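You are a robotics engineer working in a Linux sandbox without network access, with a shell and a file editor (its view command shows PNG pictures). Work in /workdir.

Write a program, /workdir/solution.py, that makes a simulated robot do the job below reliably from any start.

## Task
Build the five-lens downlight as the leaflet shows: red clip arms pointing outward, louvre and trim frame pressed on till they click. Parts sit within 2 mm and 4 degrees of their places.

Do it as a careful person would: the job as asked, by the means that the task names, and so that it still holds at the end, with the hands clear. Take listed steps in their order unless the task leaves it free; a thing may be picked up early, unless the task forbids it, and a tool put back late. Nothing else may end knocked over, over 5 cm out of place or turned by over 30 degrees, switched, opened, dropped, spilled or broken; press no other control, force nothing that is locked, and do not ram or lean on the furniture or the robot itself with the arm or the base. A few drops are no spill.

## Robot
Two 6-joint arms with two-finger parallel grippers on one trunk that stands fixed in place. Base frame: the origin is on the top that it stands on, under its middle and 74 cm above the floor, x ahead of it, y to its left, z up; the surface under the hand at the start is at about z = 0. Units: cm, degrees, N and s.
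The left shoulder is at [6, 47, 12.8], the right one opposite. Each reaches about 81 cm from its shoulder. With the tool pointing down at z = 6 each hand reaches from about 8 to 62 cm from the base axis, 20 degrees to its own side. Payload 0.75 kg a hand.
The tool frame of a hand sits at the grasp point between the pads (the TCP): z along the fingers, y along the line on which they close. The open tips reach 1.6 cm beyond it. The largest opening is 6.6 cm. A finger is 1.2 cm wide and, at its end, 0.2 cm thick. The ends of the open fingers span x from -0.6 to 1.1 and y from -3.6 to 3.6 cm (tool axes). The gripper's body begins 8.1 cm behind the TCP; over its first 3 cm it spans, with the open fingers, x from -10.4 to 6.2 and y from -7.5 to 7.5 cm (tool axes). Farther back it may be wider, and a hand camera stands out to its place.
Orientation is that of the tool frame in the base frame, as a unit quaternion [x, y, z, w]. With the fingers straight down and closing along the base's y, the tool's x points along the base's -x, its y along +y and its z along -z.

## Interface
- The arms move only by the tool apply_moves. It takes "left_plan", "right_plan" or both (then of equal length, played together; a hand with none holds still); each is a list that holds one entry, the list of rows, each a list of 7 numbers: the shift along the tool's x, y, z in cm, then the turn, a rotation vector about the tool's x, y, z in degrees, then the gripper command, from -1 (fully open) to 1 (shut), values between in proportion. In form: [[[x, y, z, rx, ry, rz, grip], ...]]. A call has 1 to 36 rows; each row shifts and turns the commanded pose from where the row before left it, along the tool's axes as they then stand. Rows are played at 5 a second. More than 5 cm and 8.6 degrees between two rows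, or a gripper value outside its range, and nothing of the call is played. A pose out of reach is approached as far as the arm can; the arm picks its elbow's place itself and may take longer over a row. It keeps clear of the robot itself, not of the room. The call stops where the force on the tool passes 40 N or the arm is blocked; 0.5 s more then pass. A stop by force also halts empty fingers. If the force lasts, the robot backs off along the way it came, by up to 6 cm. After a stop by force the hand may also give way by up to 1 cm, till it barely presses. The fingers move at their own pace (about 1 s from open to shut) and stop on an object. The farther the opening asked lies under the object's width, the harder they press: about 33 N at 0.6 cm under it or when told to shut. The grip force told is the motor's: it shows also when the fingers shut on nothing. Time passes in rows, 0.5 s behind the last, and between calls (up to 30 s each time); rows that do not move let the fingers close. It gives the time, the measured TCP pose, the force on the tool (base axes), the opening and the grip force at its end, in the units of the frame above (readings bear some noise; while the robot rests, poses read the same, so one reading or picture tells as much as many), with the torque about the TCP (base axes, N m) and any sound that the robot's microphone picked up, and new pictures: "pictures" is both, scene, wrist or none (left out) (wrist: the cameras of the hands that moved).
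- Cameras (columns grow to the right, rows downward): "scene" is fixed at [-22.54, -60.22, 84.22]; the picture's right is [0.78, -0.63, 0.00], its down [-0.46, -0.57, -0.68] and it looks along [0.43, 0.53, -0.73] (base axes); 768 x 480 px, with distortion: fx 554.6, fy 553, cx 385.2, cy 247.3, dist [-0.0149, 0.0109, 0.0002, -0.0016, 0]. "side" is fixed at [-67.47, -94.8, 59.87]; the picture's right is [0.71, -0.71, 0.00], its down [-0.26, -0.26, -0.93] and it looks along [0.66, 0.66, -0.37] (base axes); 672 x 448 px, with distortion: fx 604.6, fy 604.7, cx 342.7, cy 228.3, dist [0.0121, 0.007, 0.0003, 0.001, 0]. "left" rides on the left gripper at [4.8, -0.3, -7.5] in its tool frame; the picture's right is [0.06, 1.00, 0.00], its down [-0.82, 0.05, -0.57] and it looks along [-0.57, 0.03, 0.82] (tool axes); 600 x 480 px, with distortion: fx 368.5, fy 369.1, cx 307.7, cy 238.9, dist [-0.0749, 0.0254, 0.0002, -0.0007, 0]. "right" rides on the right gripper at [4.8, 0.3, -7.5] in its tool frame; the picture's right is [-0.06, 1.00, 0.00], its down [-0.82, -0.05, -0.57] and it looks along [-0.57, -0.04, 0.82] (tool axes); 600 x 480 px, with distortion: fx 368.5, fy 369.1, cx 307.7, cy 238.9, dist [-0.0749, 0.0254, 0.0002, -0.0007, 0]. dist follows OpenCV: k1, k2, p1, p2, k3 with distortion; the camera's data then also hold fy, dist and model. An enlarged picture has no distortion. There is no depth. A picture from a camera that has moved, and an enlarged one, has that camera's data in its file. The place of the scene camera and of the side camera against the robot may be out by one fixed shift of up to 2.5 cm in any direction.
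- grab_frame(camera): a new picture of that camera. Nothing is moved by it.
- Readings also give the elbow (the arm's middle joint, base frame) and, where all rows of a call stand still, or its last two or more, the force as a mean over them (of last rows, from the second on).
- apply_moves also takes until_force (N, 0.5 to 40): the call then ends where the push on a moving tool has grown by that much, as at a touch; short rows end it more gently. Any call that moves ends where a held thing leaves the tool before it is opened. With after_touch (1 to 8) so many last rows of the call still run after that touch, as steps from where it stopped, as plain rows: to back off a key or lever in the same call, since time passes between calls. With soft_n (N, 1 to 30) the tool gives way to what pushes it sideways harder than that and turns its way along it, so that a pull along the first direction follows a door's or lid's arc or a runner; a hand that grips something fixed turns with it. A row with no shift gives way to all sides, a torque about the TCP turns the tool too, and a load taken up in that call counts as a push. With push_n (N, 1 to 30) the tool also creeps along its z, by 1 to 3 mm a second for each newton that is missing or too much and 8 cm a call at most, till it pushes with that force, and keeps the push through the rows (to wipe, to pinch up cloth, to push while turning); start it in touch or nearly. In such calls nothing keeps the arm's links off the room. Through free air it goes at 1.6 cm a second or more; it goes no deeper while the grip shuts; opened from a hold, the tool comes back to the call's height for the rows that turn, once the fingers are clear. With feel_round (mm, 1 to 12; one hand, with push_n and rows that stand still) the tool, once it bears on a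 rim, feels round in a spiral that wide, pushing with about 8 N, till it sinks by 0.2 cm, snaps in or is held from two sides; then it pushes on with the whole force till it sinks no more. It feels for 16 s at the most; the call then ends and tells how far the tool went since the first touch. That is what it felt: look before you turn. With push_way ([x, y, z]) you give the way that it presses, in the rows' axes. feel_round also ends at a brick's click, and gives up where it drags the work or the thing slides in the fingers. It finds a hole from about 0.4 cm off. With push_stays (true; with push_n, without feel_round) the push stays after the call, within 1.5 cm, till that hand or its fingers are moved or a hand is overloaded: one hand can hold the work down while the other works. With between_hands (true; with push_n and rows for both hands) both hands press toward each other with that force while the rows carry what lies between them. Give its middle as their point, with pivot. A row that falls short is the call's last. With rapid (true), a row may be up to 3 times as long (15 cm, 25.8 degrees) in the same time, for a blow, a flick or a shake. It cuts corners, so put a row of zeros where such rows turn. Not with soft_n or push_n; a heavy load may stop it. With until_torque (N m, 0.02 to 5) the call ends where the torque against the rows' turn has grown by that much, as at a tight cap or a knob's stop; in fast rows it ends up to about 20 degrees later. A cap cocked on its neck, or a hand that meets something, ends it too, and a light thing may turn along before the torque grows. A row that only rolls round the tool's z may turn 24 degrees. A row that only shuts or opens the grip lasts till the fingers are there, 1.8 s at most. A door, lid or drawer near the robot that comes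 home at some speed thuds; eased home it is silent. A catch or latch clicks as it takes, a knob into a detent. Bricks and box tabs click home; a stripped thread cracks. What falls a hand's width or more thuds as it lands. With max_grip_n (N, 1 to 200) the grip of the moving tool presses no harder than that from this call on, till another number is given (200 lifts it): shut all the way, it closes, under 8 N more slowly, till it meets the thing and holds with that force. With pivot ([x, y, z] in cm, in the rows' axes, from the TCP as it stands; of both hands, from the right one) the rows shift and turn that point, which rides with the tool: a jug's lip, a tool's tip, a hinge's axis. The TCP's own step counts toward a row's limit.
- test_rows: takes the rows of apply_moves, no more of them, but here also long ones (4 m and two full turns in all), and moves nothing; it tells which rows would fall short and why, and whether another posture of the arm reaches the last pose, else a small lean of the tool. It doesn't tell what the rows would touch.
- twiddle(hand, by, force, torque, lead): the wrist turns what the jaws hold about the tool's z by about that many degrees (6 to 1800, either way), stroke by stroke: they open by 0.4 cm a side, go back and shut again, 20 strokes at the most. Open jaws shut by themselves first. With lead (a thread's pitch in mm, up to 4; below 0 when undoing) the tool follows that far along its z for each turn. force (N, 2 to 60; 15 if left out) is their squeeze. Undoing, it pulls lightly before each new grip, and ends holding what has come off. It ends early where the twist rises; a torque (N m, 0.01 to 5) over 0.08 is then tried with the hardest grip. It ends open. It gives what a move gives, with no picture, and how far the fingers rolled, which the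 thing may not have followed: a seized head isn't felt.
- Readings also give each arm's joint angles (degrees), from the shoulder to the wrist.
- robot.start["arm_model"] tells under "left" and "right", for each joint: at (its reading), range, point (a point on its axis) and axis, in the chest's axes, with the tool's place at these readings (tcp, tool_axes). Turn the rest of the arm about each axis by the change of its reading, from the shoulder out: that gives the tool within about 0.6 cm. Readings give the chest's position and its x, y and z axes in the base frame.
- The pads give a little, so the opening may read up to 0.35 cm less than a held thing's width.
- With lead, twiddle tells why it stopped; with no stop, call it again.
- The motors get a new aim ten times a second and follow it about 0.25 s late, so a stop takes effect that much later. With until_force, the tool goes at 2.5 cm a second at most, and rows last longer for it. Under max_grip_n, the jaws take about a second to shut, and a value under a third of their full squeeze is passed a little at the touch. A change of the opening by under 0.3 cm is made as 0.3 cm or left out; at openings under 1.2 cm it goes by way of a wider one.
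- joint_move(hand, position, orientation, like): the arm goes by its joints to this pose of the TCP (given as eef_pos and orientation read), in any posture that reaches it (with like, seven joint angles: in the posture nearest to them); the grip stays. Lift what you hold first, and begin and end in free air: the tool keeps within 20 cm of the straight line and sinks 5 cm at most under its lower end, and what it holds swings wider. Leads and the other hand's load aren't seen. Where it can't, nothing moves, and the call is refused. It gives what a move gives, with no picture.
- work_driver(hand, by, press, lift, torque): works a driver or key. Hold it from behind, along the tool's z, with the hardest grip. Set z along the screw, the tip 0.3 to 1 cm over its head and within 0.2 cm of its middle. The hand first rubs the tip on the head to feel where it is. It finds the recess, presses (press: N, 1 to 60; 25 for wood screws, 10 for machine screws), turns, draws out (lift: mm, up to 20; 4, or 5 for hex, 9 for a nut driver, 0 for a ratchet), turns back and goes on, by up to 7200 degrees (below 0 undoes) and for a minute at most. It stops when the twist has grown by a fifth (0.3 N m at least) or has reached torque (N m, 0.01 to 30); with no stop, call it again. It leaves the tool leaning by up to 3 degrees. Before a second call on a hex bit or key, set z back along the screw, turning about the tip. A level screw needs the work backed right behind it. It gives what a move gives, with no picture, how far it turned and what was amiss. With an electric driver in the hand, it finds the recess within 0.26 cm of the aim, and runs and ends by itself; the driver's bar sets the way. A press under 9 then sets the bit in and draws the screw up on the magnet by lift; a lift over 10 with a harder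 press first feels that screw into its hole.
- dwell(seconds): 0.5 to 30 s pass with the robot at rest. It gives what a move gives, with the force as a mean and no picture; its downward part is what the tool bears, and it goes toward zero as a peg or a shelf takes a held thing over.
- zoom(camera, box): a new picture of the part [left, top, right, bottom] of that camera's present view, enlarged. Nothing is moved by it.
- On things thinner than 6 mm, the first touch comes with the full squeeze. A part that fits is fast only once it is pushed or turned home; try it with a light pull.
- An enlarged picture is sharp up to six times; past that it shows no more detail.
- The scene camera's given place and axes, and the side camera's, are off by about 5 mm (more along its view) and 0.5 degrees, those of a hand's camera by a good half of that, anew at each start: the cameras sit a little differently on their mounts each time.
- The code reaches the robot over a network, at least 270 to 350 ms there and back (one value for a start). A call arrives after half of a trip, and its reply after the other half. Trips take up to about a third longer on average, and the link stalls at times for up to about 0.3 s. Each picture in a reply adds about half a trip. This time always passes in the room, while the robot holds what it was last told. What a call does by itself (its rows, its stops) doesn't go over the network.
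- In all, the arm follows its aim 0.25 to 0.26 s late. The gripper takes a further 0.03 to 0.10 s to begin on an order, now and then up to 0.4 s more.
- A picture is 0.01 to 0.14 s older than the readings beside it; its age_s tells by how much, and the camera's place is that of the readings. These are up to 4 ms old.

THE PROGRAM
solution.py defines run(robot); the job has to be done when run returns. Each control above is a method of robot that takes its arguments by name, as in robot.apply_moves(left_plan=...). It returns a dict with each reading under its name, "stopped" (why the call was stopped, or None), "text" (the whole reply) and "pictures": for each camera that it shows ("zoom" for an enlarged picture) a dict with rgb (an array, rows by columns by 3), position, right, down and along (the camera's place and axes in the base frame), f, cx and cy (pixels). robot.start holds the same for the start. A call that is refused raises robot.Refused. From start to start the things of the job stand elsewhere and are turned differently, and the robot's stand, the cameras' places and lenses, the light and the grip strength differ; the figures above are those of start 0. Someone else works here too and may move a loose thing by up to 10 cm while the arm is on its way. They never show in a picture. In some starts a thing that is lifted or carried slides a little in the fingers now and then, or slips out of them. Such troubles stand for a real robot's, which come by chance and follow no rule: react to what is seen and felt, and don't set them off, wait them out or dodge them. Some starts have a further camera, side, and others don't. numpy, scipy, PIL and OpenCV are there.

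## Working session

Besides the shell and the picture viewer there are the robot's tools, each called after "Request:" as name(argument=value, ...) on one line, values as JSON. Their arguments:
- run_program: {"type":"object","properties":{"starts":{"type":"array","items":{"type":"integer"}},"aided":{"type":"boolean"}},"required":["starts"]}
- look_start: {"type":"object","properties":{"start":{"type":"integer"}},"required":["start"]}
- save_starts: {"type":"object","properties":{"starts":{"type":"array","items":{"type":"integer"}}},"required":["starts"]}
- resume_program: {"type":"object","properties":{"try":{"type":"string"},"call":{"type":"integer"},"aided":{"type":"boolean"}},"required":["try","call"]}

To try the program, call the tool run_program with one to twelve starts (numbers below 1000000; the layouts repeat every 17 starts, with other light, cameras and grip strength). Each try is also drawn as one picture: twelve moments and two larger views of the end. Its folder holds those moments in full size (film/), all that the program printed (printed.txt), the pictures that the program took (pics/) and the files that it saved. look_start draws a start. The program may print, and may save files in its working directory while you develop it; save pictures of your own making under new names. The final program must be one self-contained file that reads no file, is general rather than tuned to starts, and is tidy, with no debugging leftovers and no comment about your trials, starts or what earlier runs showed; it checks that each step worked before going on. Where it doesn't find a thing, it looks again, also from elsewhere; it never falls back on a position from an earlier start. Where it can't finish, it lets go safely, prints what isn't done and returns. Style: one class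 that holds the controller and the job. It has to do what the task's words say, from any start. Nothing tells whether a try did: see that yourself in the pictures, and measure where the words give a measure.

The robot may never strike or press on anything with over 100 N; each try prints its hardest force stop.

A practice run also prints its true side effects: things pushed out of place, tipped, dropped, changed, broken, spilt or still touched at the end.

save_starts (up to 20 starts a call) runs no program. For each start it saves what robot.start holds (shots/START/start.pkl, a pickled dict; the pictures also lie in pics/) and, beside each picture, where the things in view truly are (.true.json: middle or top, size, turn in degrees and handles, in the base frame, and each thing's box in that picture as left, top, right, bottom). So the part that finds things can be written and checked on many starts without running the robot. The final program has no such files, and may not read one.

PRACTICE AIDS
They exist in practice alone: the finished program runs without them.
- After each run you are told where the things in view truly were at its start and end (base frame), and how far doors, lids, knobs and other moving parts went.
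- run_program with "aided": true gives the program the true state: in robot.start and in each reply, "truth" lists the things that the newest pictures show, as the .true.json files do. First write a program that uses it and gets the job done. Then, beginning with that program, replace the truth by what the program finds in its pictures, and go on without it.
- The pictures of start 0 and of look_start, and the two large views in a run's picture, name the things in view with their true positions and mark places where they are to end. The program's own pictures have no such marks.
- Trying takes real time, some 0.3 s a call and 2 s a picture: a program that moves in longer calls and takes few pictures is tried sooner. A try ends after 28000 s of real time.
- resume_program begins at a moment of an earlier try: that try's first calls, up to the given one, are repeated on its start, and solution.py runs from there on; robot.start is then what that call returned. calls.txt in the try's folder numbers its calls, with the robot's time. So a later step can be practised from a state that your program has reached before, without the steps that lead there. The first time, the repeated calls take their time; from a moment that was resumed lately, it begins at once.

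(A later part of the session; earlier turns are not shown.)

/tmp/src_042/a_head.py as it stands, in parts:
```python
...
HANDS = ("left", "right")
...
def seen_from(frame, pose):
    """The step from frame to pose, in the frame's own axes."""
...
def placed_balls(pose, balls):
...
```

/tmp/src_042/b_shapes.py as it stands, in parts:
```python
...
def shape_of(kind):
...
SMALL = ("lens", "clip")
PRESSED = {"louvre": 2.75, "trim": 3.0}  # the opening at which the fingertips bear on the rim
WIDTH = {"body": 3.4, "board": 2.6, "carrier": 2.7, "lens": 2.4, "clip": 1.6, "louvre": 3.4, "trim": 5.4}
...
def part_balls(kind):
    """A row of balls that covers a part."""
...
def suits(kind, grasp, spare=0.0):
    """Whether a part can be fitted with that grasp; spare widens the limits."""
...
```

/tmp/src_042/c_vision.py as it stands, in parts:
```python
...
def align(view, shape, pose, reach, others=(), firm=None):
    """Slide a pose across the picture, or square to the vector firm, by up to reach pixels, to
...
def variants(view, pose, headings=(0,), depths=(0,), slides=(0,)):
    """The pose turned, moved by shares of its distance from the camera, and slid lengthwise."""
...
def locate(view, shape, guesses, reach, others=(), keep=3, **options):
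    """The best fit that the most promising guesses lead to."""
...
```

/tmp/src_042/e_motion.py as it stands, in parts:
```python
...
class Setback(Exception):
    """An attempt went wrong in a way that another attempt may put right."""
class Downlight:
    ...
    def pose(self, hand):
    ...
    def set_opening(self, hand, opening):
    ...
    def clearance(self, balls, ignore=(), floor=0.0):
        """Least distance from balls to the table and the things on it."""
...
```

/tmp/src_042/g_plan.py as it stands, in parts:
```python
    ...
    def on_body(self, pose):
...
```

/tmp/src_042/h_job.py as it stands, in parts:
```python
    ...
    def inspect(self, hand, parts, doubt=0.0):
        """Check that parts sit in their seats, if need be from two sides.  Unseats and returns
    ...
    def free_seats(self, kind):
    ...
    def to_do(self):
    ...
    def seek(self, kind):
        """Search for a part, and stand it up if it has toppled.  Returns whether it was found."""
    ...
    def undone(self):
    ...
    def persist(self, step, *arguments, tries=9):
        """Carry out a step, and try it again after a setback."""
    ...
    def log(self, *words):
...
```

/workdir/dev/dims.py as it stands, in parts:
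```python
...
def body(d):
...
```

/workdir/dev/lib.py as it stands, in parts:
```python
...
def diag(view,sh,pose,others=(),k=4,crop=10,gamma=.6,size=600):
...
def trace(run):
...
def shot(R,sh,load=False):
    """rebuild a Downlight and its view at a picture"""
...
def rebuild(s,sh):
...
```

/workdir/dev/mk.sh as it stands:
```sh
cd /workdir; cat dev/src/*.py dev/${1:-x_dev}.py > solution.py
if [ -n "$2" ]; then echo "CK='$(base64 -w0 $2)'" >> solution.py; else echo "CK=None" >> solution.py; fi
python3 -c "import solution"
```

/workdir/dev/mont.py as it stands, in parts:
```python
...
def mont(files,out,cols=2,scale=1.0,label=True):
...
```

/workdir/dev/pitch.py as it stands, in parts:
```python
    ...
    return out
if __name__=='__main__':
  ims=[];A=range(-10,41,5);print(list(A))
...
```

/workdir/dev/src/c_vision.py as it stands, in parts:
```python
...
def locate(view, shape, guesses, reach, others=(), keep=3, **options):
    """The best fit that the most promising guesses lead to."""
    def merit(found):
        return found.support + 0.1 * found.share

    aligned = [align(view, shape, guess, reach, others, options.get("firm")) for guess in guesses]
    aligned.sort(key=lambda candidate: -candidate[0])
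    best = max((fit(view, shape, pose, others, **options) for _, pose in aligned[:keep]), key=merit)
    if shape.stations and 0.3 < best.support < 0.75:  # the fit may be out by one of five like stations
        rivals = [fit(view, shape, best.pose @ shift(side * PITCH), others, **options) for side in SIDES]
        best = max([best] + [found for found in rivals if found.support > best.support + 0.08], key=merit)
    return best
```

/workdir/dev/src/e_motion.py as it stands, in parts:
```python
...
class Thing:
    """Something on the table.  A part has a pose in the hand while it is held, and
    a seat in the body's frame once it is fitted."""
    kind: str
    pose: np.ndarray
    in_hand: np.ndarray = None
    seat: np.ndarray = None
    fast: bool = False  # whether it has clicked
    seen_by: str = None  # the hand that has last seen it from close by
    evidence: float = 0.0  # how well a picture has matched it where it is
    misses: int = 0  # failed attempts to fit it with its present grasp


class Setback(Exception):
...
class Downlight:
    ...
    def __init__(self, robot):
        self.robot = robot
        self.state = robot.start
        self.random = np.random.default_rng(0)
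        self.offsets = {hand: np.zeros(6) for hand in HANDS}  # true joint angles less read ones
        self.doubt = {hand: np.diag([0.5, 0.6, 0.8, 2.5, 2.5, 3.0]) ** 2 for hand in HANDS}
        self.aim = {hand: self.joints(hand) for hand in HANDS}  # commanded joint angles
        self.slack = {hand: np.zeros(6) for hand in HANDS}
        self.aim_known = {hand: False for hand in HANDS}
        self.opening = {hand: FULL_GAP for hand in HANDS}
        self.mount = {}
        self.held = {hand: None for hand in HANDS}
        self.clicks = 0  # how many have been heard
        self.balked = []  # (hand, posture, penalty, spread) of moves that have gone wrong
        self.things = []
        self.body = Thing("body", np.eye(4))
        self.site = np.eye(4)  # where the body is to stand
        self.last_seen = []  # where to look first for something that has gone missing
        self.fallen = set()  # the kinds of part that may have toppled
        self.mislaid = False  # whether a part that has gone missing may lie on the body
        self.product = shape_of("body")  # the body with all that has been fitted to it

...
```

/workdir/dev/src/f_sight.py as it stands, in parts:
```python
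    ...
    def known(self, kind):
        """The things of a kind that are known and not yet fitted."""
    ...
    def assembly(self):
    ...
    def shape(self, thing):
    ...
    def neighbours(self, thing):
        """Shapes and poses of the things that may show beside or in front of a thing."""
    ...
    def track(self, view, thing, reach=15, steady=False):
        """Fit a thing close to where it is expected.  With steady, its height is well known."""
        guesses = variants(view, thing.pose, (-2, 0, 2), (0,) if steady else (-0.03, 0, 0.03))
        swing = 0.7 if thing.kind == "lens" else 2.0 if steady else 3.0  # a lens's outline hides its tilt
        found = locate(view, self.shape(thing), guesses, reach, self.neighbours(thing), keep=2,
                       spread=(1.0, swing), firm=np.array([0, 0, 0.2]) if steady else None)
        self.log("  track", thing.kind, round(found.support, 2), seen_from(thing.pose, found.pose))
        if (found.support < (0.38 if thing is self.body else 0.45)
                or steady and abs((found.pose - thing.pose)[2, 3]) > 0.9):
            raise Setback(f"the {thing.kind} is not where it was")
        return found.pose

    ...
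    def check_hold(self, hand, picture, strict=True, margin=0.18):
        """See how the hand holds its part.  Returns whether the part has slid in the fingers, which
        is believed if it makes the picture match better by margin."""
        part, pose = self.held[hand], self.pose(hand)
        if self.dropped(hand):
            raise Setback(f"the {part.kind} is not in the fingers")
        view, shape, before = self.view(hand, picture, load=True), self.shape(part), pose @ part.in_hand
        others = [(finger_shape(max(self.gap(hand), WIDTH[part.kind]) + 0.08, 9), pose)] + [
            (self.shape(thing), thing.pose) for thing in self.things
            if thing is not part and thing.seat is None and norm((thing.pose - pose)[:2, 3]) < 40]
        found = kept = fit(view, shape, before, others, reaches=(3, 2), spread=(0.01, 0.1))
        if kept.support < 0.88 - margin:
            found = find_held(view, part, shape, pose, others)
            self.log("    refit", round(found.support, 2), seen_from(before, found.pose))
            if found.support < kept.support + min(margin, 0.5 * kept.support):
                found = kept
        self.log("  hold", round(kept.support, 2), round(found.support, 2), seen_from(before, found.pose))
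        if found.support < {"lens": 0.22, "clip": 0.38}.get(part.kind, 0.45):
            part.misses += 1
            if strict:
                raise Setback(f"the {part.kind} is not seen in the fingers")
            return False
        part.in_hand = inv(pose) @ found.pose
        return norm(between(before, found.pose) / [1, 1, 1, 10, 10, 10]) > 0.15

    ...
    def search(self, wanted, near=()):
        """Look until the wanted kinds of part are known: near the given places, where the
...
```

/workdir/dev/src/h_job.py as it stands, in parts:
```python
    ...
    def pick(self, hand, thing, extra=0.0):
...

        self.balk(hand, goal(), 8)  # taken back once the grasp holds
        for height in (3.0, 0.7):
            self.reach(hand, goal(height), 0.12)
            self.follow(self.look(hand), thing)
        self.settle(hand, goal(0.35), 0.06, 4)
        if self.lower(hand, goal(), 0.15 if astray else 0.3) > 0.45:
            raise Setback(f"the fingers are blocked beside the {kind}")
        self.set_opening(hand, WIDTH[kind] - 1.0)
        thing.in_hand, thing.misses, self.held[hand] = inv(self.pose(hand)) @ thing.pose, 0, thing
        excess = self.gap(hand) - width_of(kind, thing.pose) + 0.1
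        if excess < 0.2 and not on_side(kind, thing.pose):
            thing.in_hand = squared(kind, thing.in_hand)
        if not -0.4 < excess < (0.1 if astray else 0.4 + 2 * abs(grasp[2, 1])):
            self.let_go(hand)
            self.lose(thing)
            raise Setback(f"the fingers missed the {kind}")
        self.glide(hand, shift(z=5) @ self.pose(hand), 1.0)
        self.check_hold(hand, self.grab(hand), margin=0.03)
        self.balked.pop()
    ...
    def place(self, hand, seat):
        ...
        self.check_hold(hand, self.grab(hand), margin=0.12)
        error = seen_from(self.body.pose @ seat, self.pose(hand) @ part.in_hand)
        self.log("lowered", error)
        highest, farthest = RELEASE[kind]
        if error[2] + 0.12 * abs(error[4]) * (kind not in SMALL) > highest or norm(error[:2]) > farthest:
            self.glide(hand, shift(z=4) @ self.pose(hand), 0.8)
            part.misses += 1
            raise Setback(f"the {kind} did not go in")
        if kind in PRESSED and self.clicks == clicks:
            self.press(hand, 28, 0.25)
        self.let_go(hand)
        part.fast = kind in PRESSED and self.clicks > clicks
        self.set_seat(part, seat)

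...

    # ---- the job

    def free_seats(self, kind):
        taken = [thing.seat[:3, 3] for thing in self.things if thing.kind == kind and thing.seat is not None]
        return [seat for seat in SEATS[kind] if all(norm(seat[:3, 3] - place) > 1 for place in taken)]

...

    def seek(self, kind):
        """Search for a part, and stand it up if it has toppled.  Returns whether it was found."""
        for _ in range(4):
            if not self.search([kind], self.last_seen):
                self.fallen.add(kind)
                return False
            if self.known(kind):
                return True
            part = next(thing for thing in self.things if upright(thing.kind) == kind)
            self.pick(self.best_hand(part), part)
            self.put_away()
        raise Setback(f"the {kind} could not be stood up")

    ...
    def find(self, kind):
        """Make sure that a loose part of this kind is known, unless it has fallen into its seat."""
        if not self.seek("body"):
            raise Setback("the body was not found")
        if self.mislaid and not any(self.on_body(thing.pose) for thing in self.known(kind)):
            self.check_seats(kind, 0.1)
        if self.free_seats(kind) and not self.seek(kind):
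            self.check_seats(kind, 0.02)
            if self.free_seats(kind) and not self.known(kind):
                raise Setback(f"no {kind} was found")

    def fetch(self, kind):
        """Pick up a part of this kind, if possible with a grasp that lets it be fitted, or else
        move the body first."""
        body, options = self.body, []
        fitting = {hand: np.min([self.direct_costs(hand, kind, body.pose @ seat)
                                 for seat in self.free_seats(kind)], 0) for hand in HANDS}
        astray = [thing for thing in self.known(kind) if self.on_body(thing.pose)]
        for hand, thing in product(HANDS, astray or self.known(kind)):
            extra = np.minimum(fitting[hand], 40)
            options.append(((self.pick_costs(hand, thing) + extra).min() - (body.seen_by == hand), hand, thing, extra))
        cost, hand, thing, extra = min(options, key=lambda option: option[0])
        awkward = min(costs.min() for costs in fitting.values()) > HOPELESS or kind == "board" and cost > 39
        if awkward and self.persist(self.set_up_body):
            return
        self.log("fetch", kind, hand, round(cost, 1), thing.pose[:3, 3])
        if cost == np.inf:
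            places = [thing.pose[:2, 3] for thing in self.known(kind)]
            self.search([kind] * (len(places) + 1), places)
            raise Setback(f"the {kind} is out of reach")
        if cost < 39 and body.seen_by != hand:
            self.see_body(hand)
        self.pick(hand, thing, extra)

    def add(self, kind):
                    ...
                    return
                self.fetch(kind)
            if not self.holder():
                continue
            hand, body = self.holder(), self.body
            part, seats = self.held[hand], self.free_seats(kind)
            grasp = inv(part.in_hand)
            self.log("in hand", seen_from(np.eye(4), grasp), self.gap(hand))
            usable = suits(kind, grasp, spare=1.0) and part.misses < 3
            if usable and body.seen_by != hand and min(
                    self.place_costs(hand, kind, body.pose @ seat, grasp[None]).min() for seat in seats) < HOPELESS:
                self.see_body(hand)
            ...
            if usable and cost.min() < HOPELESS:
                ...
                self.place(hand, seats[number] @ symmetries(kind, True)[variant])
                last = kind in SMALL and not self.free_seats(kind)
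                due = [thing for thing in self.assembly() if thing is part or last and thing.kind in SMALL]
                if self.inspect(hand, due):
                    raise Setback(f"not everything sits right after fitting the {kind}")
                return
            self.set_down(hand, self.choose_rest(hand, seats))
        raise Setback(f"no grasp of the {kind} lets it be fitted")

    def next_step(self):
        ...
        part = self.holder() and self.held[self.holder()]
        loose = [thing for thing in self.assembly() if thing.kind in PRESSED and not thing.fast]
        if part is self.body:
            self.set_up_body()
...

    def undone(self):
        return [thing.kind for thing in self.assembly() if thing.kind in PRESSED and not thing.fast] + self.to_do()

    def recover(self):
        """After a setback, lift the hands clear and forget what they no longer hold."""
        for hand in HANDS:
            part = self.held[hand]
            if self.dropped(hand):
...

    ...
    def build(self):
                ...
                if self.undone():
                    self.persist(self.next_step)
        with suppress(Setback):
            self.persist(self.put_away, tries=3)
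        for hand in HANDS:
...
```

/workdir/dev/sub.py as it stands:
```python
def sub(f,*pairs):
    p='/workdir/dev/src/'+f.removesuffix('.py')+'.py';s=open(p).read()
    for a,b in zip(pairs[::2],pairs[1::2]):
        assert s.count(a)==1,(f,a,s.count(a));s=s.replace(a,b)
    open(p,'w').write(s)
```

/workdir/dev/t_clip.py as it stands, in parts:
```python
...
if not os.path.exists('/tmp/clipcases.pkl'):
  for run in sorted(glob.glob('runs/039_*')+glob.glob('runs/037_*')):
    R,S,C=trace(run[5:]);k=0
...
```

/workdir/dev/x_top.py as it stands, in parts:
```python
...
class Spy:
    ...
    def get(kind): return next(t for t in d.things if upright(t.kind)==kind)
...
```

```bash
cd /workdir && for d in runs/03[0379]_* runs/04*; do grep "track clip" $d/log.txt | awk '{printf "%s ", $5}'; echo $d; done | cut -c1-120; for s in 119 136; do grep -B12 -A3 -m1 "SETBACK" runs/042_start$s/log.txt | cut -c1-200; done;  grep -B14 -A3 -m1 "SETBACK" runs/042_start115/log.txt | cut -c1-200
```

```text
0.72 0.75 0.78 0.74 0.78 0.74 runs/030_start11
0.78 0.75 0.75 0.74 0.82 0.77 runs/030_start41
0.77 0.75 0.75 0.79 0.76 0.74 0.74 runs/030_start42
0.79 0.77 0.78 0.75 runs/030_start50
0.8 0.76 0.81 0.82 0.75 0.73 runs/030_start52
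0.82 0.78 0.8 0.75 runs/030_start54
0.79 0.77 0.82 0.82 runs/030_start55
0.77 0.78 0.66 0.69 0.76 0.78 0.76 0.77 runs/030_start56
0.79 0.77 0.82 0.83 0.74 0.73 runs/033_start69
0.71 0.62 0.8 0.77 runs/033_start71
0.78 0.76 0.82 0.76 runs/033_start72
runs/033_start73
0.82 0.77 0.82 0.77 0.8 0.73 runs/033_start74
0.76 0.77 0.77 0.74 0.78 0.76 runs/033_start75
0.74 0.7 0.82 0.81 0.81 0.82 0.7 0.71 0.77 0.78 runs/033_start76
runs/033_start77
0.74 0.73 0.77 0.74 0.77 0.74 runs/033_start78
0.76 0.76 0.75 0.69 0.74 0.66 0.81 0.79 runs/033_start79
0.79 0.7 0.78 0.75 0.8 0.78 0.78 0.76 0.78 0.7 runs/033_start80
0.76 0.76 0.78 0.77 0.72 0.69 0.76 0.7 runs/033_start81
0.78 0.71 0.73 0.73 0.65 0.66 0.82 0.8 runs/037_start82
0.84 0.79 0.67 0.78 0.81 0.81 0.8 0.85 runs/037_start83
0.79 0.75 0.79 0.77 runs/037_start84
runs/037_start85
0.51 0.52 0.79 0.76 0.8 0.8 0.75 0.75 runs/037_start86
0.68 0.8 0.76 0.8 0.76 runs/037_start88
0.82 0.78 0.83 0.83 runs/037_start89
0.74 0.72 0.72 0.72 0.79 0.76 runs/037_start90
0.74 0.72 0.81 0.79 0.73 0.75 runs/037_start91
0.81 0.77 0.84 0.78 0.77 0.78 runs/037_start92
0.72 0.71 0.72 0.72 0.77 0.78 runs/037_start93
0.73 0.74 0.77 0.76 0.79 0.74 runs/037_start94
0.81 0.78 0.74 0.69 0.79 0.83 0.82 0.82 0.83 0.76 0.84 0.82 runs/039_start100
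0.77 0.76 0.8 0.79 0.78 0.75 runs/039_start101
0.41 0.8 0.77 0.75 0.7 0.77 0.75 runs/039_start102
0.81 0.79 0.79 0.77 0.78 0.75 runs/039_start103
0.82 0.78 0.84 0.77 runs/039_start105
0.83 0.79 0.77 0.77 0.15 0.8 0.79 0.79 0.78 runs/039_start83
0.84 0.79 0.56 0.59 0.86 0.83 runs/039_start85
0.78 0.75 0.74 0.76 0.74 0.76 0.78 runs/039_start95
0.73 0.77 0.75 0.74 0.65 0.79 0.72 0.84 0.78 runs/039_start96
0.77 0.71 0.84 0.77 0.77 0.75 0.84 0.81 0.79 0.75 0.83 0.78 runs/039_start97
0.76 0.74 0.75 0.67 0.76 0.76 runs/039_start98
0.76 0.8 0.66 0.69 0.78 0.74 0.74 0.77 0.78 0.76 runs/039_start99
0.42 0.66 0.64 0.52 0.79 0.73 0.77 0.75 runs/040_start96
0.78 0.78 0.0 0.76 0.74 runs/041_start102
0.77 0.71 0.83 0.8 runs/042_start106
0.76 0.73 0.76 0.67 0.66 0.81 0.76 0.73 0.75 runs/042_start107
0.76 0.76 0.87 0.86 0.77 0.76 runs/042_start108
0.76 0.78 0.76 0.76 0.76 0.77 0.75 0.75 runs/042_start109
0.69 0.71 0.73 0.74 0.75 0.78 runs/042_start110
0.7 0.73 0.78 0.81 0.77 0.77 0.76 runs/042_start111
0.79 0.75 0.74 0.74 0.74 0.77 runs/042_start112
0.77 0.72 0.78 0.76 0.76 0.78 0.75 runs/042_start113
0.73 0.69 0.82 0.76 0.81 0.79 0.63 0.64 runs/042_start114
0.74 0.71 0.74 0.74 0.79 0.7 runs/042_start115
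0.63 0.54 0.53 0.76 0.71 0.82 0.74 runs/042_start119
0.48 0.52 0.8 0.76 0.84 0.82 runs/042_start136
82 173s   track board 0.88 [-0.02 -0.06 -0.07  0.54  0.09  0.02]
85 177s   track board 0.85 [-0.04 -0.03 -0.01  0.36  0.38 -0.07]
93 188s     refit 0.8 [ 0.01 -0.01 -0.03 -0.41  0.17 -0.1 ]
93 188s   hold 0.78 0.78 [ 0.   -0.01 -0.   -0.   -0.03 -0.03]
93 188s in hand [ 0.1   0.01 -0.57  0.   -0.95  0.03] 2.48
96 193s   hold 0.83 0.83 [ 0.   -0.01 -0.   -0.   -0.   -0.02]
96 193s   track body 0.86 [ 0.26 -0.21 -0.04  0.52 -1.    0.12]
98 196s   hold 0.83 0.83 [-0.   -0.   -0.   -0.   -0.   -0.01]
98 196s   track body 0.77 [-0.05  0.04  0.04  0.06  0.45 -0.28]
100 199s   hold 0.83 0.83 [-0.    0.    0.   -0.   -0.    0.01]
100 199s   track body 0.79 [-0.08 -0.    0.07  0.18  0.05 -0.15]
100 199s two sides [-0.08 -0.    0.07  0.18  0.05 -0.15]
110 212s SETBACK the arm fell short
111 215s == add board
111 215s in hand [ 0.1   0.02 -0.57  0.01 -0.94  0.06] 2.48
114 223s   hold 0.82 0.82 [ 0.    0.   -0.    0.   -0.01 -0.  ]
109 219s   hold 0.78 0.78 [ 0.   -0.   -0.   -0.   -0.01 -0.01]
109 219s entry [-0.03 -0.   -1.45  0.03 -0.16 -0.06]
116 228s     refit 0.7 [-0.   -0.   -0.01 -0.16  0.07  0.03]
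116 228s   hold 0.69 0.69 [-0.  0. -0. -0. -0.  0.]
116 228s lowered [ 0.03  0.06  0.61  0.26 -0.07  0.09]
122 240s inspect 0.84
122 240s judge board 0.87 1.0 [ 0.09  0.01  0.02 -0.38  0.33 -0.02]
122 240s == add carrier
122 240s fetch carrier right 49.8 [ -2.83 -23.64  -0.24]
143 280s   track carrier 0.93 [ 0.02 -0.14  0.03 -0.77 -0.14 -0.49]
166 316s grasp [ 2.18  0.    0.4   0.   40.    0.  ]
167 316s REPLY None ["right hand out of reach, approached as far as the arm can: row 5 (row 5: the arm would meet the robot's body; short by 0.5 cm and 0.0 degrees)"]
167 320s SETBACK the arm was stopped
168 323s == add carrier
168 323s fetch carrier right 63.4 [ -2.51 -23.84   0.  ]
182 348s grasp [  5.49  -0.14   0.41 -15.34  39.74   5.58]
125 243s   hold 0.78 0.78 [ 0.   -0.   -0.   -0.   -0.02 -0.  ]
125 243s in hand [ 0.    0.   -0.48  0.    9.72  0.  ] 2.49
128 248s   hold 0.83 0.83 [ 0.   -0.   -0.   -0.   -0.02 -0.02]
128 248s   track body 0.71 [-0.15  0.05 -0.05 -0.5   0.36 -0.23]
130 251s   hold 0.83 0.83 [ 0.   -0.   -0.   -0.   -0.01 -0.01]
130 251s   track body 0.79 [ 0.01  0.01  0.02  0.04 -0.1  -0.05]
133 256s   hold 0.84 0.84 [ 0.    0.   -0.   -0.   -0.01  0.  ]
133 256s   track body 0.82 [ 0.1   0.01  0.01  0.01  0.08 -0.16]
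133 256s two sides [ 0.1   0.01  0.01  0.01  0.08 -0.16]
144 271s   hold 0.78 0.78 [-0.   -0.   -0.   -0.   -0.01  0.  ]
144 271s entry [ 0.08  0.05 -1.5   0.44  0.34  0.44]
150 278s     refit 0.74 [-0.02 -0.   -0.03  0.26 -2.72 -0.33]
150 278s   hold 0.38 0.74 [-0.02 -0.   -0.03  0.26 -2.72 -0.33]
150 278s lowered [ 0.25 -0.01  0.59  0.28 -3.04 -0.29]
151 281s SETBACK the board did not go in
152 283s == add board
152 283s in hand [ 0.    0.01 -0.44 -0.28 12.48  0.34] 2.49
155 287s   hold 0.83 0.83 [ 0.    0.   -0.    0.   -0.03  0.05]
```

```bash
cd /workdir && python3 - <<'E'
import glob,re
for f in sorted(glob.glob('runs/03[02379]_*/log.txt')+glob.glob('runs/042_*/log.txt')):
    L=open(f).read().split('\n');out=[];kind=None;prev=None;snap=False;grip=False
    for l in L+['']:
        m=re.search('== add (\w+)',l)
        if m: kind=m.group(1)
        if ' lowered ' in l: grip=True
        if ' inspect ' in l and not prev: grip=False
        if 'snap' in l: snap=True;continue
        if ' press ' in l: prev=l
        elif prev:
            w=prev.replace('[',' ').replace(']',' ').split()
            out.append('%s%s %sN z%s y%s %s'%(kind[0],'G' if grip else 'T',w[3],w[6],w[5],'snap' if snap else '----'));prev=None;snap=False;grip=False
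    print(f.split('/')[1],' | '.join(out))
E
```

```text
030_start11 lG 14N z-0.15 y-0.02 snap | tG 20N z-0.2 y0.07 snap
030_start41 lG 16N z-0.11 y-0.04 snap | tG 12N z-0.91 y-0.15 ---- | tT 20N z-0.11 y-0.03 snap
030_start42 lG 18N z-0.14 y-0. snap | tG 16N z-0.79 y0.06 snap
030_start50 lG 16N z-0.15 y-0.02 snap | tG 18N z-0.77 y-0.14 snap
030_start52 lG 16N z-0.13 y-0.01 snap | tG 18N z-0.64 y-0.2 ---- | tT 16N z-0.11 y-0.03 snap
030_start54 lG 20N z-0.12 y-0.01 snap | tG 22N z-0.78 y0.12 snap
030_start55 lG 14N z-0.09 y0.02 snap | tG 18N z-1.03 y-0.21 ---- | tT 18N z-0.13 y-0.03 snap
030_start56 lG 18N z-0.17 y0.01 snap | tG 18N z-1.39 y-0.19 snap
032_start57 lG 8N z-0.13 y0. snap
032_start60 lG 16N z-0.12 y0.02 snap | tG 18N z-0.42 y0.06 ---- | tT 16N z-0.13 y-0.08 snap
032_start61 lG 22N z-0.16 y-0.1 snap | tG 18N z-0.79 y-0.2 ---- | tT 22N z-0.13 y0.03 snap
032_start63 lG 14N z-0.11 y-0.01 snap | tG 16N z-0.32 y-0.07 ---- | tT 20N z-0.16 y-0.04 snap
032_start64 lG 14N z-0.15 y-0.03 snap | tG 16N z-0.9 y-0.2 ---- | tT 22N z-0.13 y-0.04 snap
032_start65 lG 14N z-0.17 y-0.01 snap | tG 22N z-1.04 y-0.14 snap
032_start66 lG 16N z-0.11 y-0.02 snap | tG 16N z-0.32 y-0.01 snap
032_start68 lG 18N z-0.16 y-0. snap | tG 16N z-0.26 y-0.05 snap
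033_start69 lG 20N z-0.12 y0.04 snap | tG 22N z-0.17 y-0.01 snap
033_start71 lG 16N z-0.12 y0.05 snap | tG 20N z-0.32 y0.07 ---- | tT 20N z-0.13 y0.03 snap
033_start72 lG 20N z-0.12 y-0.01 snap | tG 12N z-0.5 y0.04 ---- | tT 18N z-0.1 y0.01 snap
033_start73 
033_start74 lG 4N z-0.27 y-0.04 ---- | lT 16N z-0.08 y-0.03 snap | tG 22N z-0.19 y-0.04 snap
033_start75 lG 12N z-0.13 y-0.09 snap | tG 18N z-1.33 y-0.23 ---- | tT 18N z-0.12 y0.03 snap
033_start76 lG 14N z-0.15 y0.01 snap | tG 20N z-0.53 y0.09 ---- | tT 18N z-0.13 y0.1 snap
033_start77 
033_start78 lG 14N z-0.15 y0.02 snap | tG 20N z-0.52 y-0.06 snap
033_start79 lG 18N z-0.12 y0.01 snap | tG 10N z-0.32 y0.09 ---- | tT 18N z-0.12 y0.03 snap
033_start80 lG 18N z-0.12 y-0.05 snap | tG 20N z-1.66 y-0.53 ---- | tT 20N z-0.15 y-0.02 snap
033_start81 lG 22N z-0.12 y0.01 snap | tG 18N z-0.67 y-0.07 ---- | tT 20N z-0.12 y0.05 snap
037_start82 lG 20N z-0.11 y0. snap | tG 24N z-0.48 y-0.07 snap
037_start83 lG 20N z-0.15 y0.01 snap | tG 18N z-0.21 y-0.01 snap
037_start84 lG 22N z-0.1 y0. snap | tG 18N z-0.78 y-0.21 ---- | tT 20N z-0.17 y0.03 snap
037_start85 
037_start86 lG 16N z-0.12 y-0.05 snap | tG 20N z-2.05 y-1.46 ---- | tT 20N z-0.12 y-0.06 snap
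037_start88 lG 20N z-0.12 y0.02 snap | tG 18N z-0.48 y0.13 snap
037_start89 lG 16N z-0.17 y0.01 snap | tG 18N z-0.25 y-0.04 ---- | tT 20N z-0.15 y0.01 snap
037_start90 lG 16N z-0.12 y0.01 snap | tG 16N z-0.35 y-0.07 ---- | tT 18N z-0.11 y-0.01 snap
037_start91 lG 14N z-0.13 y0.02 snap | tG 18N z-1.18 y-0.17 ---- | tT 14N z-0.13 y0.02 snap
037_start92 lG 18N z-0.1 y0. snap | tG 20N z-0.31 y-0.1 snap
037_start93 lG 18N z-0.19 y0.04 snap | tG 20N z-0.85 y0.2 ---- | tG 14N z-0.73 y0.13 ---- | tT 20N z-0.09 y0.02 snap
037_start94 lG 18N z-0.1 y-0.05 snap | tG 16N z-0.89 y-0.21 ---- | tT 18N z-0.13 y0. snap
039_start100 lG 16N z-0.12 y-0.02 snap | tG 16N z-0.21 y-0.06 snap
039_start101 lG 12N z-0.13 y-0.03 snap | tG 20N z-0.54 y-0.01 snap
039_start102 lG 14N z-0.13 y-0.02 snap | tG 20N z-0.42 y-0.13 ---- | tT 20N z-0.12 y0.06 snap
039_start103 lG 16N z-0.16 y-0.04 snap | tG 18N z-1.43 y-1. ---- | tT 20N z-0.14 y0. snap
039_start105 lG 18N z-0.13 y0.07 snap | tG 20N z-0.73 y0.23 ---- | tT 18N z-0.12 y0.05 snap
039_start83 lG 18N z-0.17 y-0.09 snap | tG 26N z-0.3 y-0.03 snap
039_start85 lG 20N z-0.1 y0.02 snap | tG 22N z-0.33 y-0.17 ---- | tT 16N z-0.12 y0.04 snap
039_start95 lG 18N z-0.18 y-0.05 snap | tG 18N z-1.17 y-0.31 snap
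039_start96 
039_start97 lG 16N z-0.16 y-0.01 snap | tG 22N z-0.59 y0.03 snap
039_start98 lG 20N z-0.18 y-0.02 snap | tG 20N z-1.16 y-0.31 ---- | tT 18N z-0.11 y0.09 snap
039_start99 lG 20N z-0.14 y0.02 snap | tG 22N z-0.51 y-0.14 snap
042_start106 lG 18N z-0.14 y0.01 snap | tG 20N z-2.19 y-0.68 ---- | tT 18N z-0.07 y0.02 snap
042_start107 lG 16N z-0.17 y-0.06 snap | tG 18N z-1.18 y-0.13 snap
042_start108 lG 20N z-0.2 y-0.01 snap | tG 14N z-0.27 y-0.07 ---- | tT 18N z-0.12 y0.06 snap
042_start109 lG 16N z-0.18 y-0.06 snap | tG 14N z-0.66 y-0.15 ---- | tT 20N z-0.1 y0.02 snap
042_start110 lG 18N z-0.18 y0.07 snap | tG 18N z-0.94 y0.22 ---- | tT 20N z-0.11 y-0.03 snap
042_start111 lG 20N z-0.14 y0. snap | tG 22N z-2.68 y-1.23 ---- | tT 18N z-0.09 y-0.07 snap
042_start112 lG 18N z-0.17 y-0.1 snap | tG 22N z-2.56 y-0.94 ---- | tT 20N z-0.09 y0.01 snap
042_start113 lG 16N z-0.14 y0.03 snap | tG 22N z-2.03 y-1.61 snap
042_start114 lG 20N z-0.14 y-0.02 snap | tG 18N z-0.88 y0.21 ---- | tG 16N z-0.34 y0.15 ---- | tT 18N z-0.16 y0.02 snap
042_start115 lG 18N z-0.14 y-0. snap | tG 18N z-1. y-0.26 ---- | tT 18N z-0.11 y0.01 snap
042_start119 
042_start136 lG 18N z-0.1 y-0.02 snap | tG 16N z-1.06 y0.62 ---- | tT 16N z-0.09 y0.03 snap<stdin>:5: SyntaxWarning: invalid escape sequence '\w'
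```

```bash
cd /workdir && python3 - <<'E'
exec(open('dev/lib.py').read())
ims=[]
R,S,_=trace('042_start113')
for sh in S:
    if sh['n'] in (683,685,688,794,819):
        d,v,p=shot(R,sh);b=d.body
        g=variants(v,b.pose,(-2,0,2))
        st=d.product.stations;d.product.stations=False
        f=locate(v,d.product,g,15,d.neighbours(b),keep=2,spread=(1,2),firm=np.array([0,0,.2]))
        print(sh['n'],f.support,f.share,seen_from(b.pose,f.pose),np.sqrt(np.diag(f.covariance)))
        ims.append(diag(v,d.product,f.pose,crop=400))
mont(ims,'v/a.png',3,1)
E
```

```text
683 0.801033678396348 0.2361941610974323 [-0.35 -0.09  0.11  0.21  0.9   0.38] [0.06 0.03 0.07 0.28 0.51 0.21]
685 0.7217150853596412 0.24704220377891578 [ 0.04  0.08  0.03  0.19 -0.08  0.17] [0.06 0.02 0.05 0.2  0.45 0.19]
688 0.5609751912799084 0.26293558606124606 [ 0.66 -0.18 -0.07 -0.99 -0.72 -1.31] [0.06 0.05 0.06 0.34 0.45 0.23]
794 0.570966100320922 0.2923997185080929 [ 0.37 -0.05 -0.04 -0.66 -1.42 -1.24] [0.06 0.03 0.06 0.38 0.5  0.24]
819 0.70747113751117 0.28973277074542897 [ 0.6  -0.06 -0.03 -0.39  0.25 -0.63] [0.05 0.03 0.04 0.3  0.42 0.18]
```

View /workdir/v/a.png

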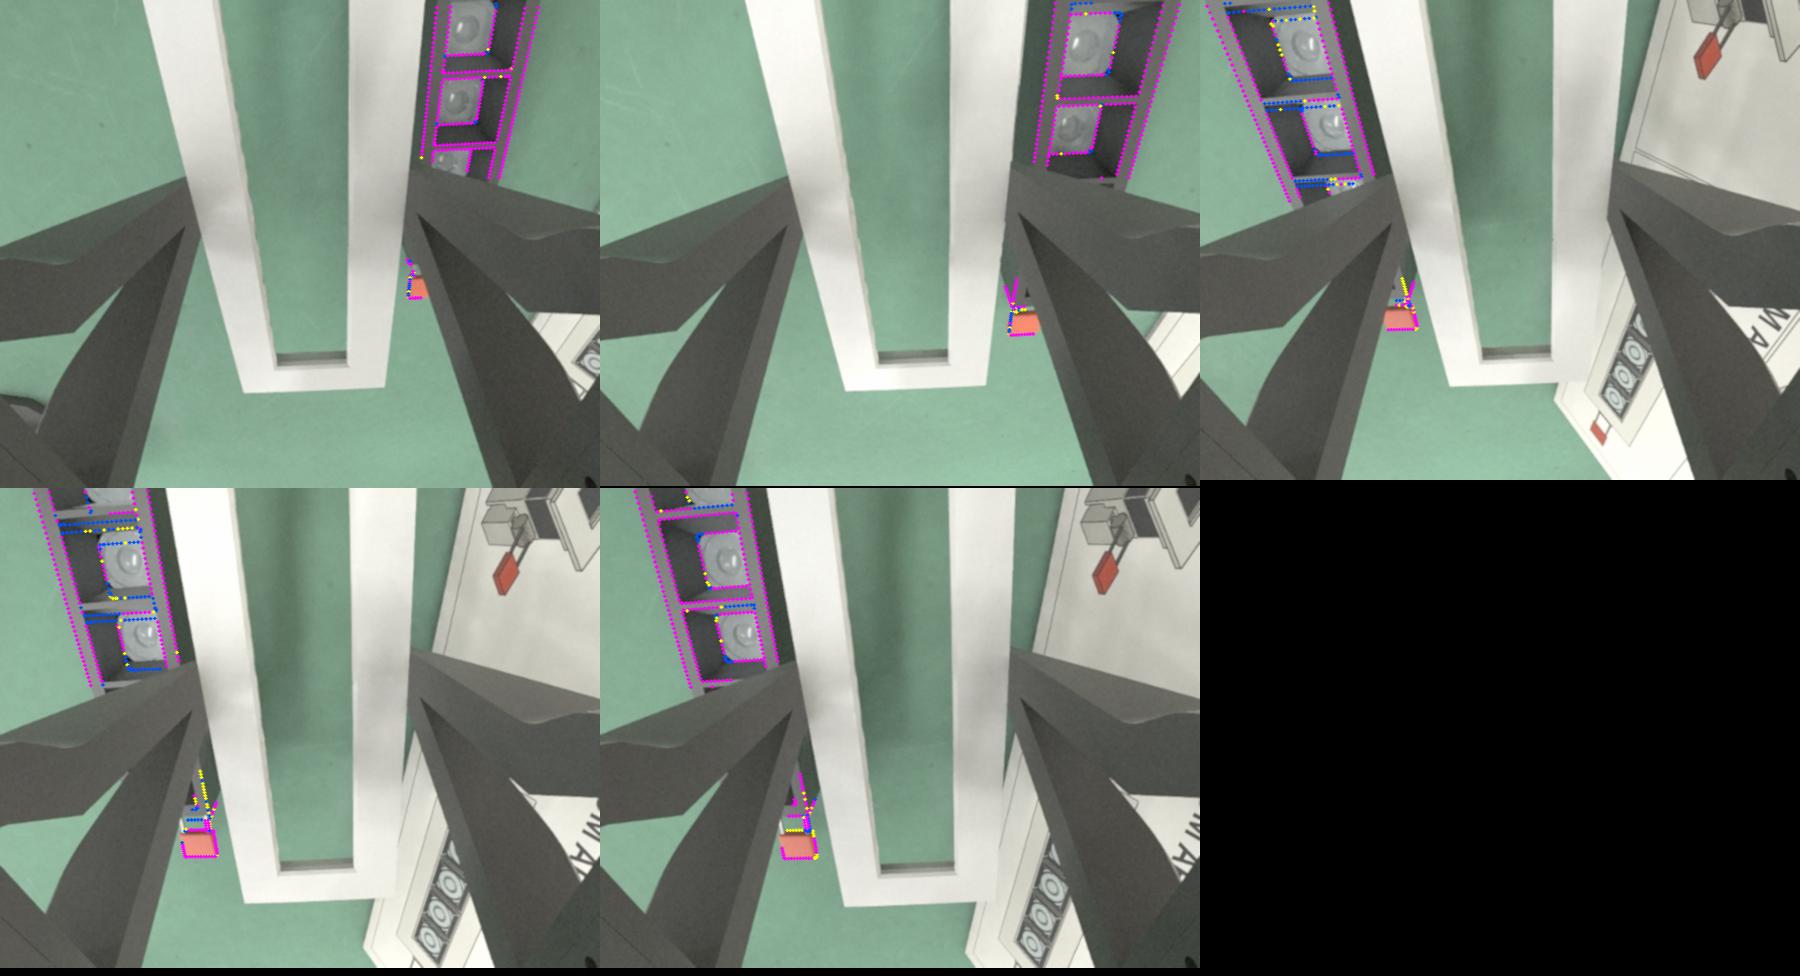

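```bash
cd /workdir && python3 - <<'E'
exec(open('dev/sub.py').read())
sub('f_sight','''if found.support < {"lens": 0.22, "clip": 0.38}.get(part.kind, 0.45):''','''if found.support < (0.22 if part.kind == "lens" else 0.45):''',
'''        guesses = variants(view, thing.pose, (-2, 0, 2), (0,) if steady else (-0.03, 0, 0.03))
''','''        depths, slides = ((0,), (-0.5, 0, 0.5)) if steady else ((-0.03, 0, 0.03), (0,))
        guesses = variants(view, thing.pose, (-2, 0, 2), depths, slides)
''',
'''self.neighbours(thing), keep=2,
                       spread=(1.0, swing), firm''','''self.neighbours(thing), keep=2 + 2 * steady,
                       spread=(1.0, swing), firm''')
sub('c_vision','''    aligned = [align(view, shape, guess, reach, others, options.get("firm")) for guess in guesses]
''','''    firm = options.get("firm")
    aligned = [align(view, shape, guess, reach, others, firm) for guess in guesses]
''','''    if shape.stations and 0.3 < best.support < 0.75:  # the fit may be out by one of five like stations
''','''    if shape.stations and firm is None and 0.3 < best.support < 0.75:  # it may be out by one of five like stations
''')
E
cat > dev/steady.py <<'E'
exec(open('dev/lib.py').read())
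from multiprocessing import Pool
import re
def job(run):
    R,S,_=trace(run);L=open(R+'/log.txt').read().split('\n');out=[]
    ns=[int(l.split()[0]) for l in L if 'two sides' in l]
    for i,sh in enumerate(S):
        if sh['n'] in ns:
            for s2 in S[i-2:i+1]:
                d,v,p=shot(R,s2);h=d.held[s2['hand']]
                if not h or (h.kind=='lens' and sh['n']%3): continue
                old=[l for l in L if l.startswith('%d '%s2['n']) and 'track body' in l]
                if not old: continue
                w=old[0].replace('[',' ').replace(']',' ').split();o=np.array(w[4:11],float)
                rec=[];d.log=lambda *a:rec.append(a)
                try: d.track(v,d.body,steady=True)
                except Setback: pass
                n=np.r_[rec[0][2],rec[0][3]]
                out.append((run,s2['n'],h.kind,o,n))
    return out
if __name__=='__main__':
    runs=[r.split('/')[-1] for r in sorted(glob.glob('runs/042_*')+glob.glob('runs/039_*'))]
    A=sum(Pool(os.cpu_count()).map(job,runs),[])
    print(len(A),'mean support',np.mean([a[3][0] for a in A]),np.mean([a[4][0] for a in A]))
    for r,n,k,o,w in A:
        if norm((o-w)[1:3])>.12: print(r,n,k,o,w)
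E
nproc; time python3 dev/steady.py
```

```text
2
594 mean support 0.7206228956228956 0.7223232323232324
039_start101 758 louvre [ 0.5   0.65 -0.07 -0.12  0.34  0.77  0.58] [ 0.58  0.8  -0.02 -0.11  1.59 -1.62 -0.28]
039_start101 804 trim [ 0.48 -0.53  0.25 -0.09  1.19  0.25 -0.66] [ 0.79 -0.93  0.19 -0.15  0.82 -0.03 -0.55]
042_start113 688 trim [ 0.75  3.46 -0.16 -0.12 -0.63 -0.11 -0.87] [ 0.74  0.74 -0.11 -0.13 -0.59  0.09 -0.83]
042_start113 794 trim [ 0.57  0.37 -0.05 -0.04 -0.66 -1.42 -1.24] [ 0.68  0.63 -0.06  0.01 -0.5   0.11 -0.52]
042_start136 935 trim [ 0.74  3.04 -0.08 -0.01  0.54 -1.21 -0.15] [ 0.59  0.33 -0.08 -0.04  0.33 -1.11 -0.13]
042_start136 1032 trim [ 0.77  2.87 -0.09 -0.1   0.51 -0.7   0.15] [ 0.67  0.17 -0.1  -0.12  0.5  -0.61  0.11]
042_start136 1034 trim [ 0.67  2.69 -0.08 -0.01 -0.43 -0.03  0.43] [ 0.58 -0.02 -0.07  0.01 -0.32  0.13  0.28]
042_start136 1090 trim [ 0.67  2.73 -0.02  0.07 -0.73 -0.53  0.5 ] [ 0.57  0.01 -0.02  0.06 -0.61 -0.23  0.17]
042_start136 1092 trim [ 0.65  2.76 -0.02  0.01 -0.23 -0.06 -0.97] [ 0.56  0.04  0.06 -0.01  0.05  0.1  -0.87]
real	1m55.284s
user	3m37.694s
sys	0m2.318s
```

```bash
cd /workdir && python3 - <<'E'
exec(open('dev/sub.py').read())
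sub('e_motion','''    misses: int = 0  # failed attempts to fit it with its present grasp
''','''    misses: int = 0  # failed attempts to fit it with its present grasp
    propped: bool = False  # whether it may have been picked up at an unknown slope
''','''        self.product = shape_of("body")  #''','''        self.shaken = False  # whether a setback may have dislodged something since the last check
        self.product = shape_of("body")  #''')
sub('h_job','''        self.set_opening(hand, WIDTH[kind] - 1.0)
''','''        self.set_opening(hand, WIDTH[kind] - 1.0)
        thing.propped = kind == "clip" and self.clearance(
            placed_balls(thing.pose, part_balls(kind)), [thing], floor=-9) < 0
''',
'''        if kind in PRESSED and self.clicks == clicks:
''','''        if kind == "louvre" and self.clicks == clicks:  # the trim would slip, so it is pressed from above
''',
'''    # ---- the job
''','''    def confirm(self, hand, parts):
        wrong = self.inspect(hand, parts)
        self.shaken = False
        if wrong:
            raise Setback(f"a {wrong[0].kind} does not sit right")

    def fitted(self, *kinds):
        return [thing for thing in self.things if thing.kind in kinds and thing.seat is not None]

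    # ---- the job
''',
'''        taken = [thing.seat[:3, 3] for thing in self.things if thing.kind == kind and thing.seat is not None]
''','''        taken = [thing.seat[:3, 3] for thing in self.fitted(kind)]
''',
'''    def seek(self, kind):
        """Search for a part, and stand it up if it has toppled.  Returns whether it was found."""
        for _ in range(4):
            if not self.search([kind], self.last_seen):
''','''    def seek(self, kind, count=1):
        """Search for parts, and stand one up if it has toppled.  Returns whether all were found."""
        for _ in range(4):
            if not self.search([kind] * count, self.last_seen):
''',
'''        if self.free_seats(kind) and not self.seek(kind):
''','''        if self.free_seats(kind) and not self.seek(kind, len(self.free_seats(kind))):
''',
'''        """Make sure that a loose part of this kind is known, unless it has fallen into its seat."""
''','''        """Make sure that the loose parts of this kind are known, or have fallen into their seats."""
''',
'''        astray = [thing for thing in self.known(kind) if self.on_body(thing.pose)]
        for hand, thing in product(HANDS, astray''','''        astray = [thing for thing in self.known(kind) if np.all(np.abs(inv(body.pose) @ thing.pose)[:2, 3] < [12, 2])]
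        for hand, thing in product(HANDS, astray''',
'''            usable = suits(kind, grasp, spare=1.0) and part.misses < 3
''','''            usable = suits(kind, grasp, spare=1.0) and part.misses < 3 and not part.propped
            if kind in PRESSED and self.shaken:
                self.confirm(hand, self.fitted("clip") + self.fitted("lens") * (kind == "louvre"))
''',
'''                last = kind in SMALL and not self.free_seats(kind)
                due = [thing for thing in self.assembly() if thing is part or last and thing.kind in SMALL]
                if self.inspect(hand, due):
                    raise Setback(f"not everything sits right after fitting the {kind}")
                return
''','''                self.confirm(hand, self.fitted(*SMALL) if kind in SMALL and not self.free_seats(kind) else [part])
                return
''',
'''        loose = [thing for thing in self.assembly() if thing.kind in PRESSED and not thing.fast]
''','''        loose = [thing for thing in self.fitted(*PRESSED) if not thing.fast]
''',
'''        return [thing.kind for thing in self.assembly() if thing.kind in PRESSED and not thing.fast] + self.to_do()
''','''        return [thing.kind for thing in self.fitted(*PRESSED) if not thing.fast] + self.to_do()
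''',
'''        """After a setback, lift the hands clear and forget what they no longer hold."""
''','''        """After a setback, lift the hands clear and forget what they no longer hold."""
        self.shaken = True
''',
'''                    self.persist(self.next_step)
''','''                    self.persist(self.next_step)
            self.inspect(self.body.seen_by or "left", self.fitted("clip"))
''')
E
python3 - <<'E'
exec(open('dev/lib.py').read())
for run in sorted(glob.glob('runs/042_*')+glob.glob('runs/039_*')):
    run=run.split('/')[-1];R,S,_=trace(run);out=[];prev=None
    for sh in S:
        h=[t for t in sh['things'] if t['held']]
        if h and h[0]['kind']=='clip' and prev is not None and not any(t['held'] for t in prev['things']):
            d=rebuild(int(run.split('start')[1]),sh);t=d.held[sh['hand']]
            out.append('%.1f%s'%(d.clearance(placed_balls(t.pose,part_balls('clip')),[t],floor=-9),t.pose[:3,3].round(1)))
        prev=sh
    print(run,out)
E
```

```text
039_start100 ['0.8[16.2 12.9  1.5]', '2.5[29.9  1.6  1.3]', '3.4[28.1  3.1  1.5]', '7.1[10.  24.9  1.5]', '3.1[30.   1.5  1.3]', '3.4[28.   3.   1.4]']
039_start101 ['7.2[12.6 -1.2  1.5]', '3.9[23.8 40.   1.7]', '2.8[31.1 -0.1  1.6]']
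039_start102 ['7.0[31.1 43.4  1.7]', '2.5[33.9 -2.8  1.4]', '-1.2[32.2 13.5  1.9]']
039_start103 ['5.0[17.5 18.7  1.5]', '3.1[27.8  0.8  1.4]', '-1.2[43.7 12.4  2. ]']
039_start105 ['7.0[ 7.6 12.   1.4]', '2.5[47.5 13.7  1.6]']
039_start83 ['1.1[16.1 12.9  1.5]', '3.6[30.4  1.6  1.6]', '7.2[ 9.9 24.9  1.6]', '4.6[27.5  4.8  1.6]']
039_start85 ['7.3[31.  43.5  1.7]', '-1.4[32.5 13.7  2.5]', '2.7[31.3 -3.1  1.5]']
039_start95 ['4.1[45.2  0.   1.6]', '5.2[14.7 23.6  1.6]', '2.5[29.9 -6.1  1.7]']
039_start96 ['3.3[45.2 26.2  1.6]', '-1.7[25.9  0.2  1.6]', '3.4[37.   0.   1.6]']
039_start97 ['2.5[25.  -3.9  1.5]', '3.0[29.4  6.3  1.3]', '2.2[22.1  9.1  1.6]', '4.6[ 27.5 -24.    1.5]', '3.9[32.  -6.5  1.6]', '4.4[31.1 -6.   1.5]']
039_start98 ['3.6[46.2  7.3  1.6]', '6.2[29.4 41.7  1.6]', '5.1[18.   0.7  1.5]']
039_start99 ['3.7[30.6  6.3  1.6]', '7.2[ 3.4 18.5  1.6]', '2.8[26.7  5.5  1.5]', '3.6[27.9  5.7  1.5]', '3.7[27.9  5.9  1.5]']
042_start106 ['4.0[42.3 28.3  1.6]', '-0.1[21.7 10.1  1.6]']
042_start107 ['6.4[42.7 29.1  1.5]', '-2.4[ 8.8 18.6  1.3]', '4.0[21.2  3.6  1.5]', '3.1[21.9  0.1  1.5]']
042_start108 ['6.9[45.  20.1  1.6]', '7.3[ 4.6 12.1  1.7]', '4.5[22.3  3.8  1.6]']
042_start109 ['5.8[13.7 28.8  1.6]', '3.6[17.2  6.9  1.7]', '2.8[34.2 -1.3  1.4]', '3.6[33.8 -3.   1.6]']
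042_start110 ['6.4[50.9 36.1  1.6]', '2.5[45.8 14.   1.5]', '3.6[28.  -3.   1.5]']
042_start111 ['6.1[44.3 36.   1.4]', '2.1[38.8 19.1  1.6]', '4.8[28.4  0.3  1.6]']
042_start112 ['3.6[45.3 -0.   1.5]', '4.9[14.7 23.5  1.6]', '2.0[29.8 -5.7  1.7]']
042_start113 ['5.7[26.3 -0.4  1.6]', '2.8[45.3 26.4  1.5]', '4.9[27.8 -0.1  1.5]']
042_start114 ['2.5[25.  -3.6  1.3]', '6.5[29.4  6.3  1.3]', '3.6[ 28.2 -24.1   1.5]', '2.6[19.1 17.9  1.6]']
042_start115 ['5.7[29.4 41.6  1.5]', '3.4[46.2  7.2  1.6]', '1.7[23.8  7.   1.5]']
042_start119 ['-1.4[32.4 13.5  2.4]', '7.3[31.1 43.4  1.6]', '3.1[22.2  6.   1.6]']
042_start136 ['-1.3[32.3 13.6  2.5]', '3.6[25.   6.2  1.6]', '7.3[31.  43.4  1.7]']
```

```bash
cd /workdir && python3 - <<'E'
exec(open('dev/sub.py').read())
sub('h_job','''            self.inspect(self.body.seen_by or "left", self.fitted("clip"))
''','''            if not self.undone():
                self.inspect(self.body.seen_by or "left", self.fitted("clip"))
''')
E
ls runs/042_start136/ck_* runs/042_start119/ck_*; (cat dev/x_dev.py; echo; echo "def HOOK(d): d.shaken=True") > dev/x_shk.py; sh dev/mk.sh x_shk runs/042_start136/ck_902.pkl
```

```text
runs/042_start119/ck_1077.pkl
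runs/042_start119/ck_111.pkl
runs/042_start119/ck_1144.pkl
runs/042_start119/ck_1208.pkl
runs/042_start119/ck_1303.pkl
runs/042_start119/ck_1370.pkl
runs/042_start119/ck_140.pkl
runs/042_start119/ck_262.pkl
runs/042_start119/ck_310.pkl
runs/042_start119/ck_441.pkl
runs/042_start119/ck_490.pkl
runs/042_start119/ck_535.pkl
runs/042_start119/ck_582.pkl
runs/042_start119/ck_622.pkl
runs/042_start119/ck_657.pkl
runs/042_start119/ck_689.pkl
runs/042_start119/ck_70.pkl
runs/042_start119/ck_781.pkl
runs/042_start119/ck_848.pkl
runs/042_start119/ck_915.pkl
runs/042_start119/ck_982.pkl
runs/042_start136/ck_1082.pkl
runs/042_start136/ck_1112.pkl
runs/042_start136/ck_1115.pkl
runs/042_start136/ck_122.pkl
runs/042_start136/ck_168.pkl
runs/042_start136/ck_263.pkl
runs/042_start136/ck_306.pkl
runs/042_start136/ck_318.pkl
runs/042_start136/ck_353.pkl
runs/042_start136/ck_390.pkl
runs/042_start136/ck_429.pkl
runs/042_start136/ck_479.pkl
runs/042_start136/ck_533.pkl
runs/042_start136/ck_553.pkl
runs/042_start136/ck_573.pkl
runs/042_start136/ck_636.pkl
runs/042_start136/ck_679.pkl
runs/042_start136/ck_69.pkl
runs/042_start136/ck_713.pkl
runs/042_start136/ck_788.pkl
runs/042_start136/ck_882.pkl
runs/042_start136/ck_902.pkl
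runs/042_start136/ck_953.pkl
runs/042_start136/ck_959.pkl
```

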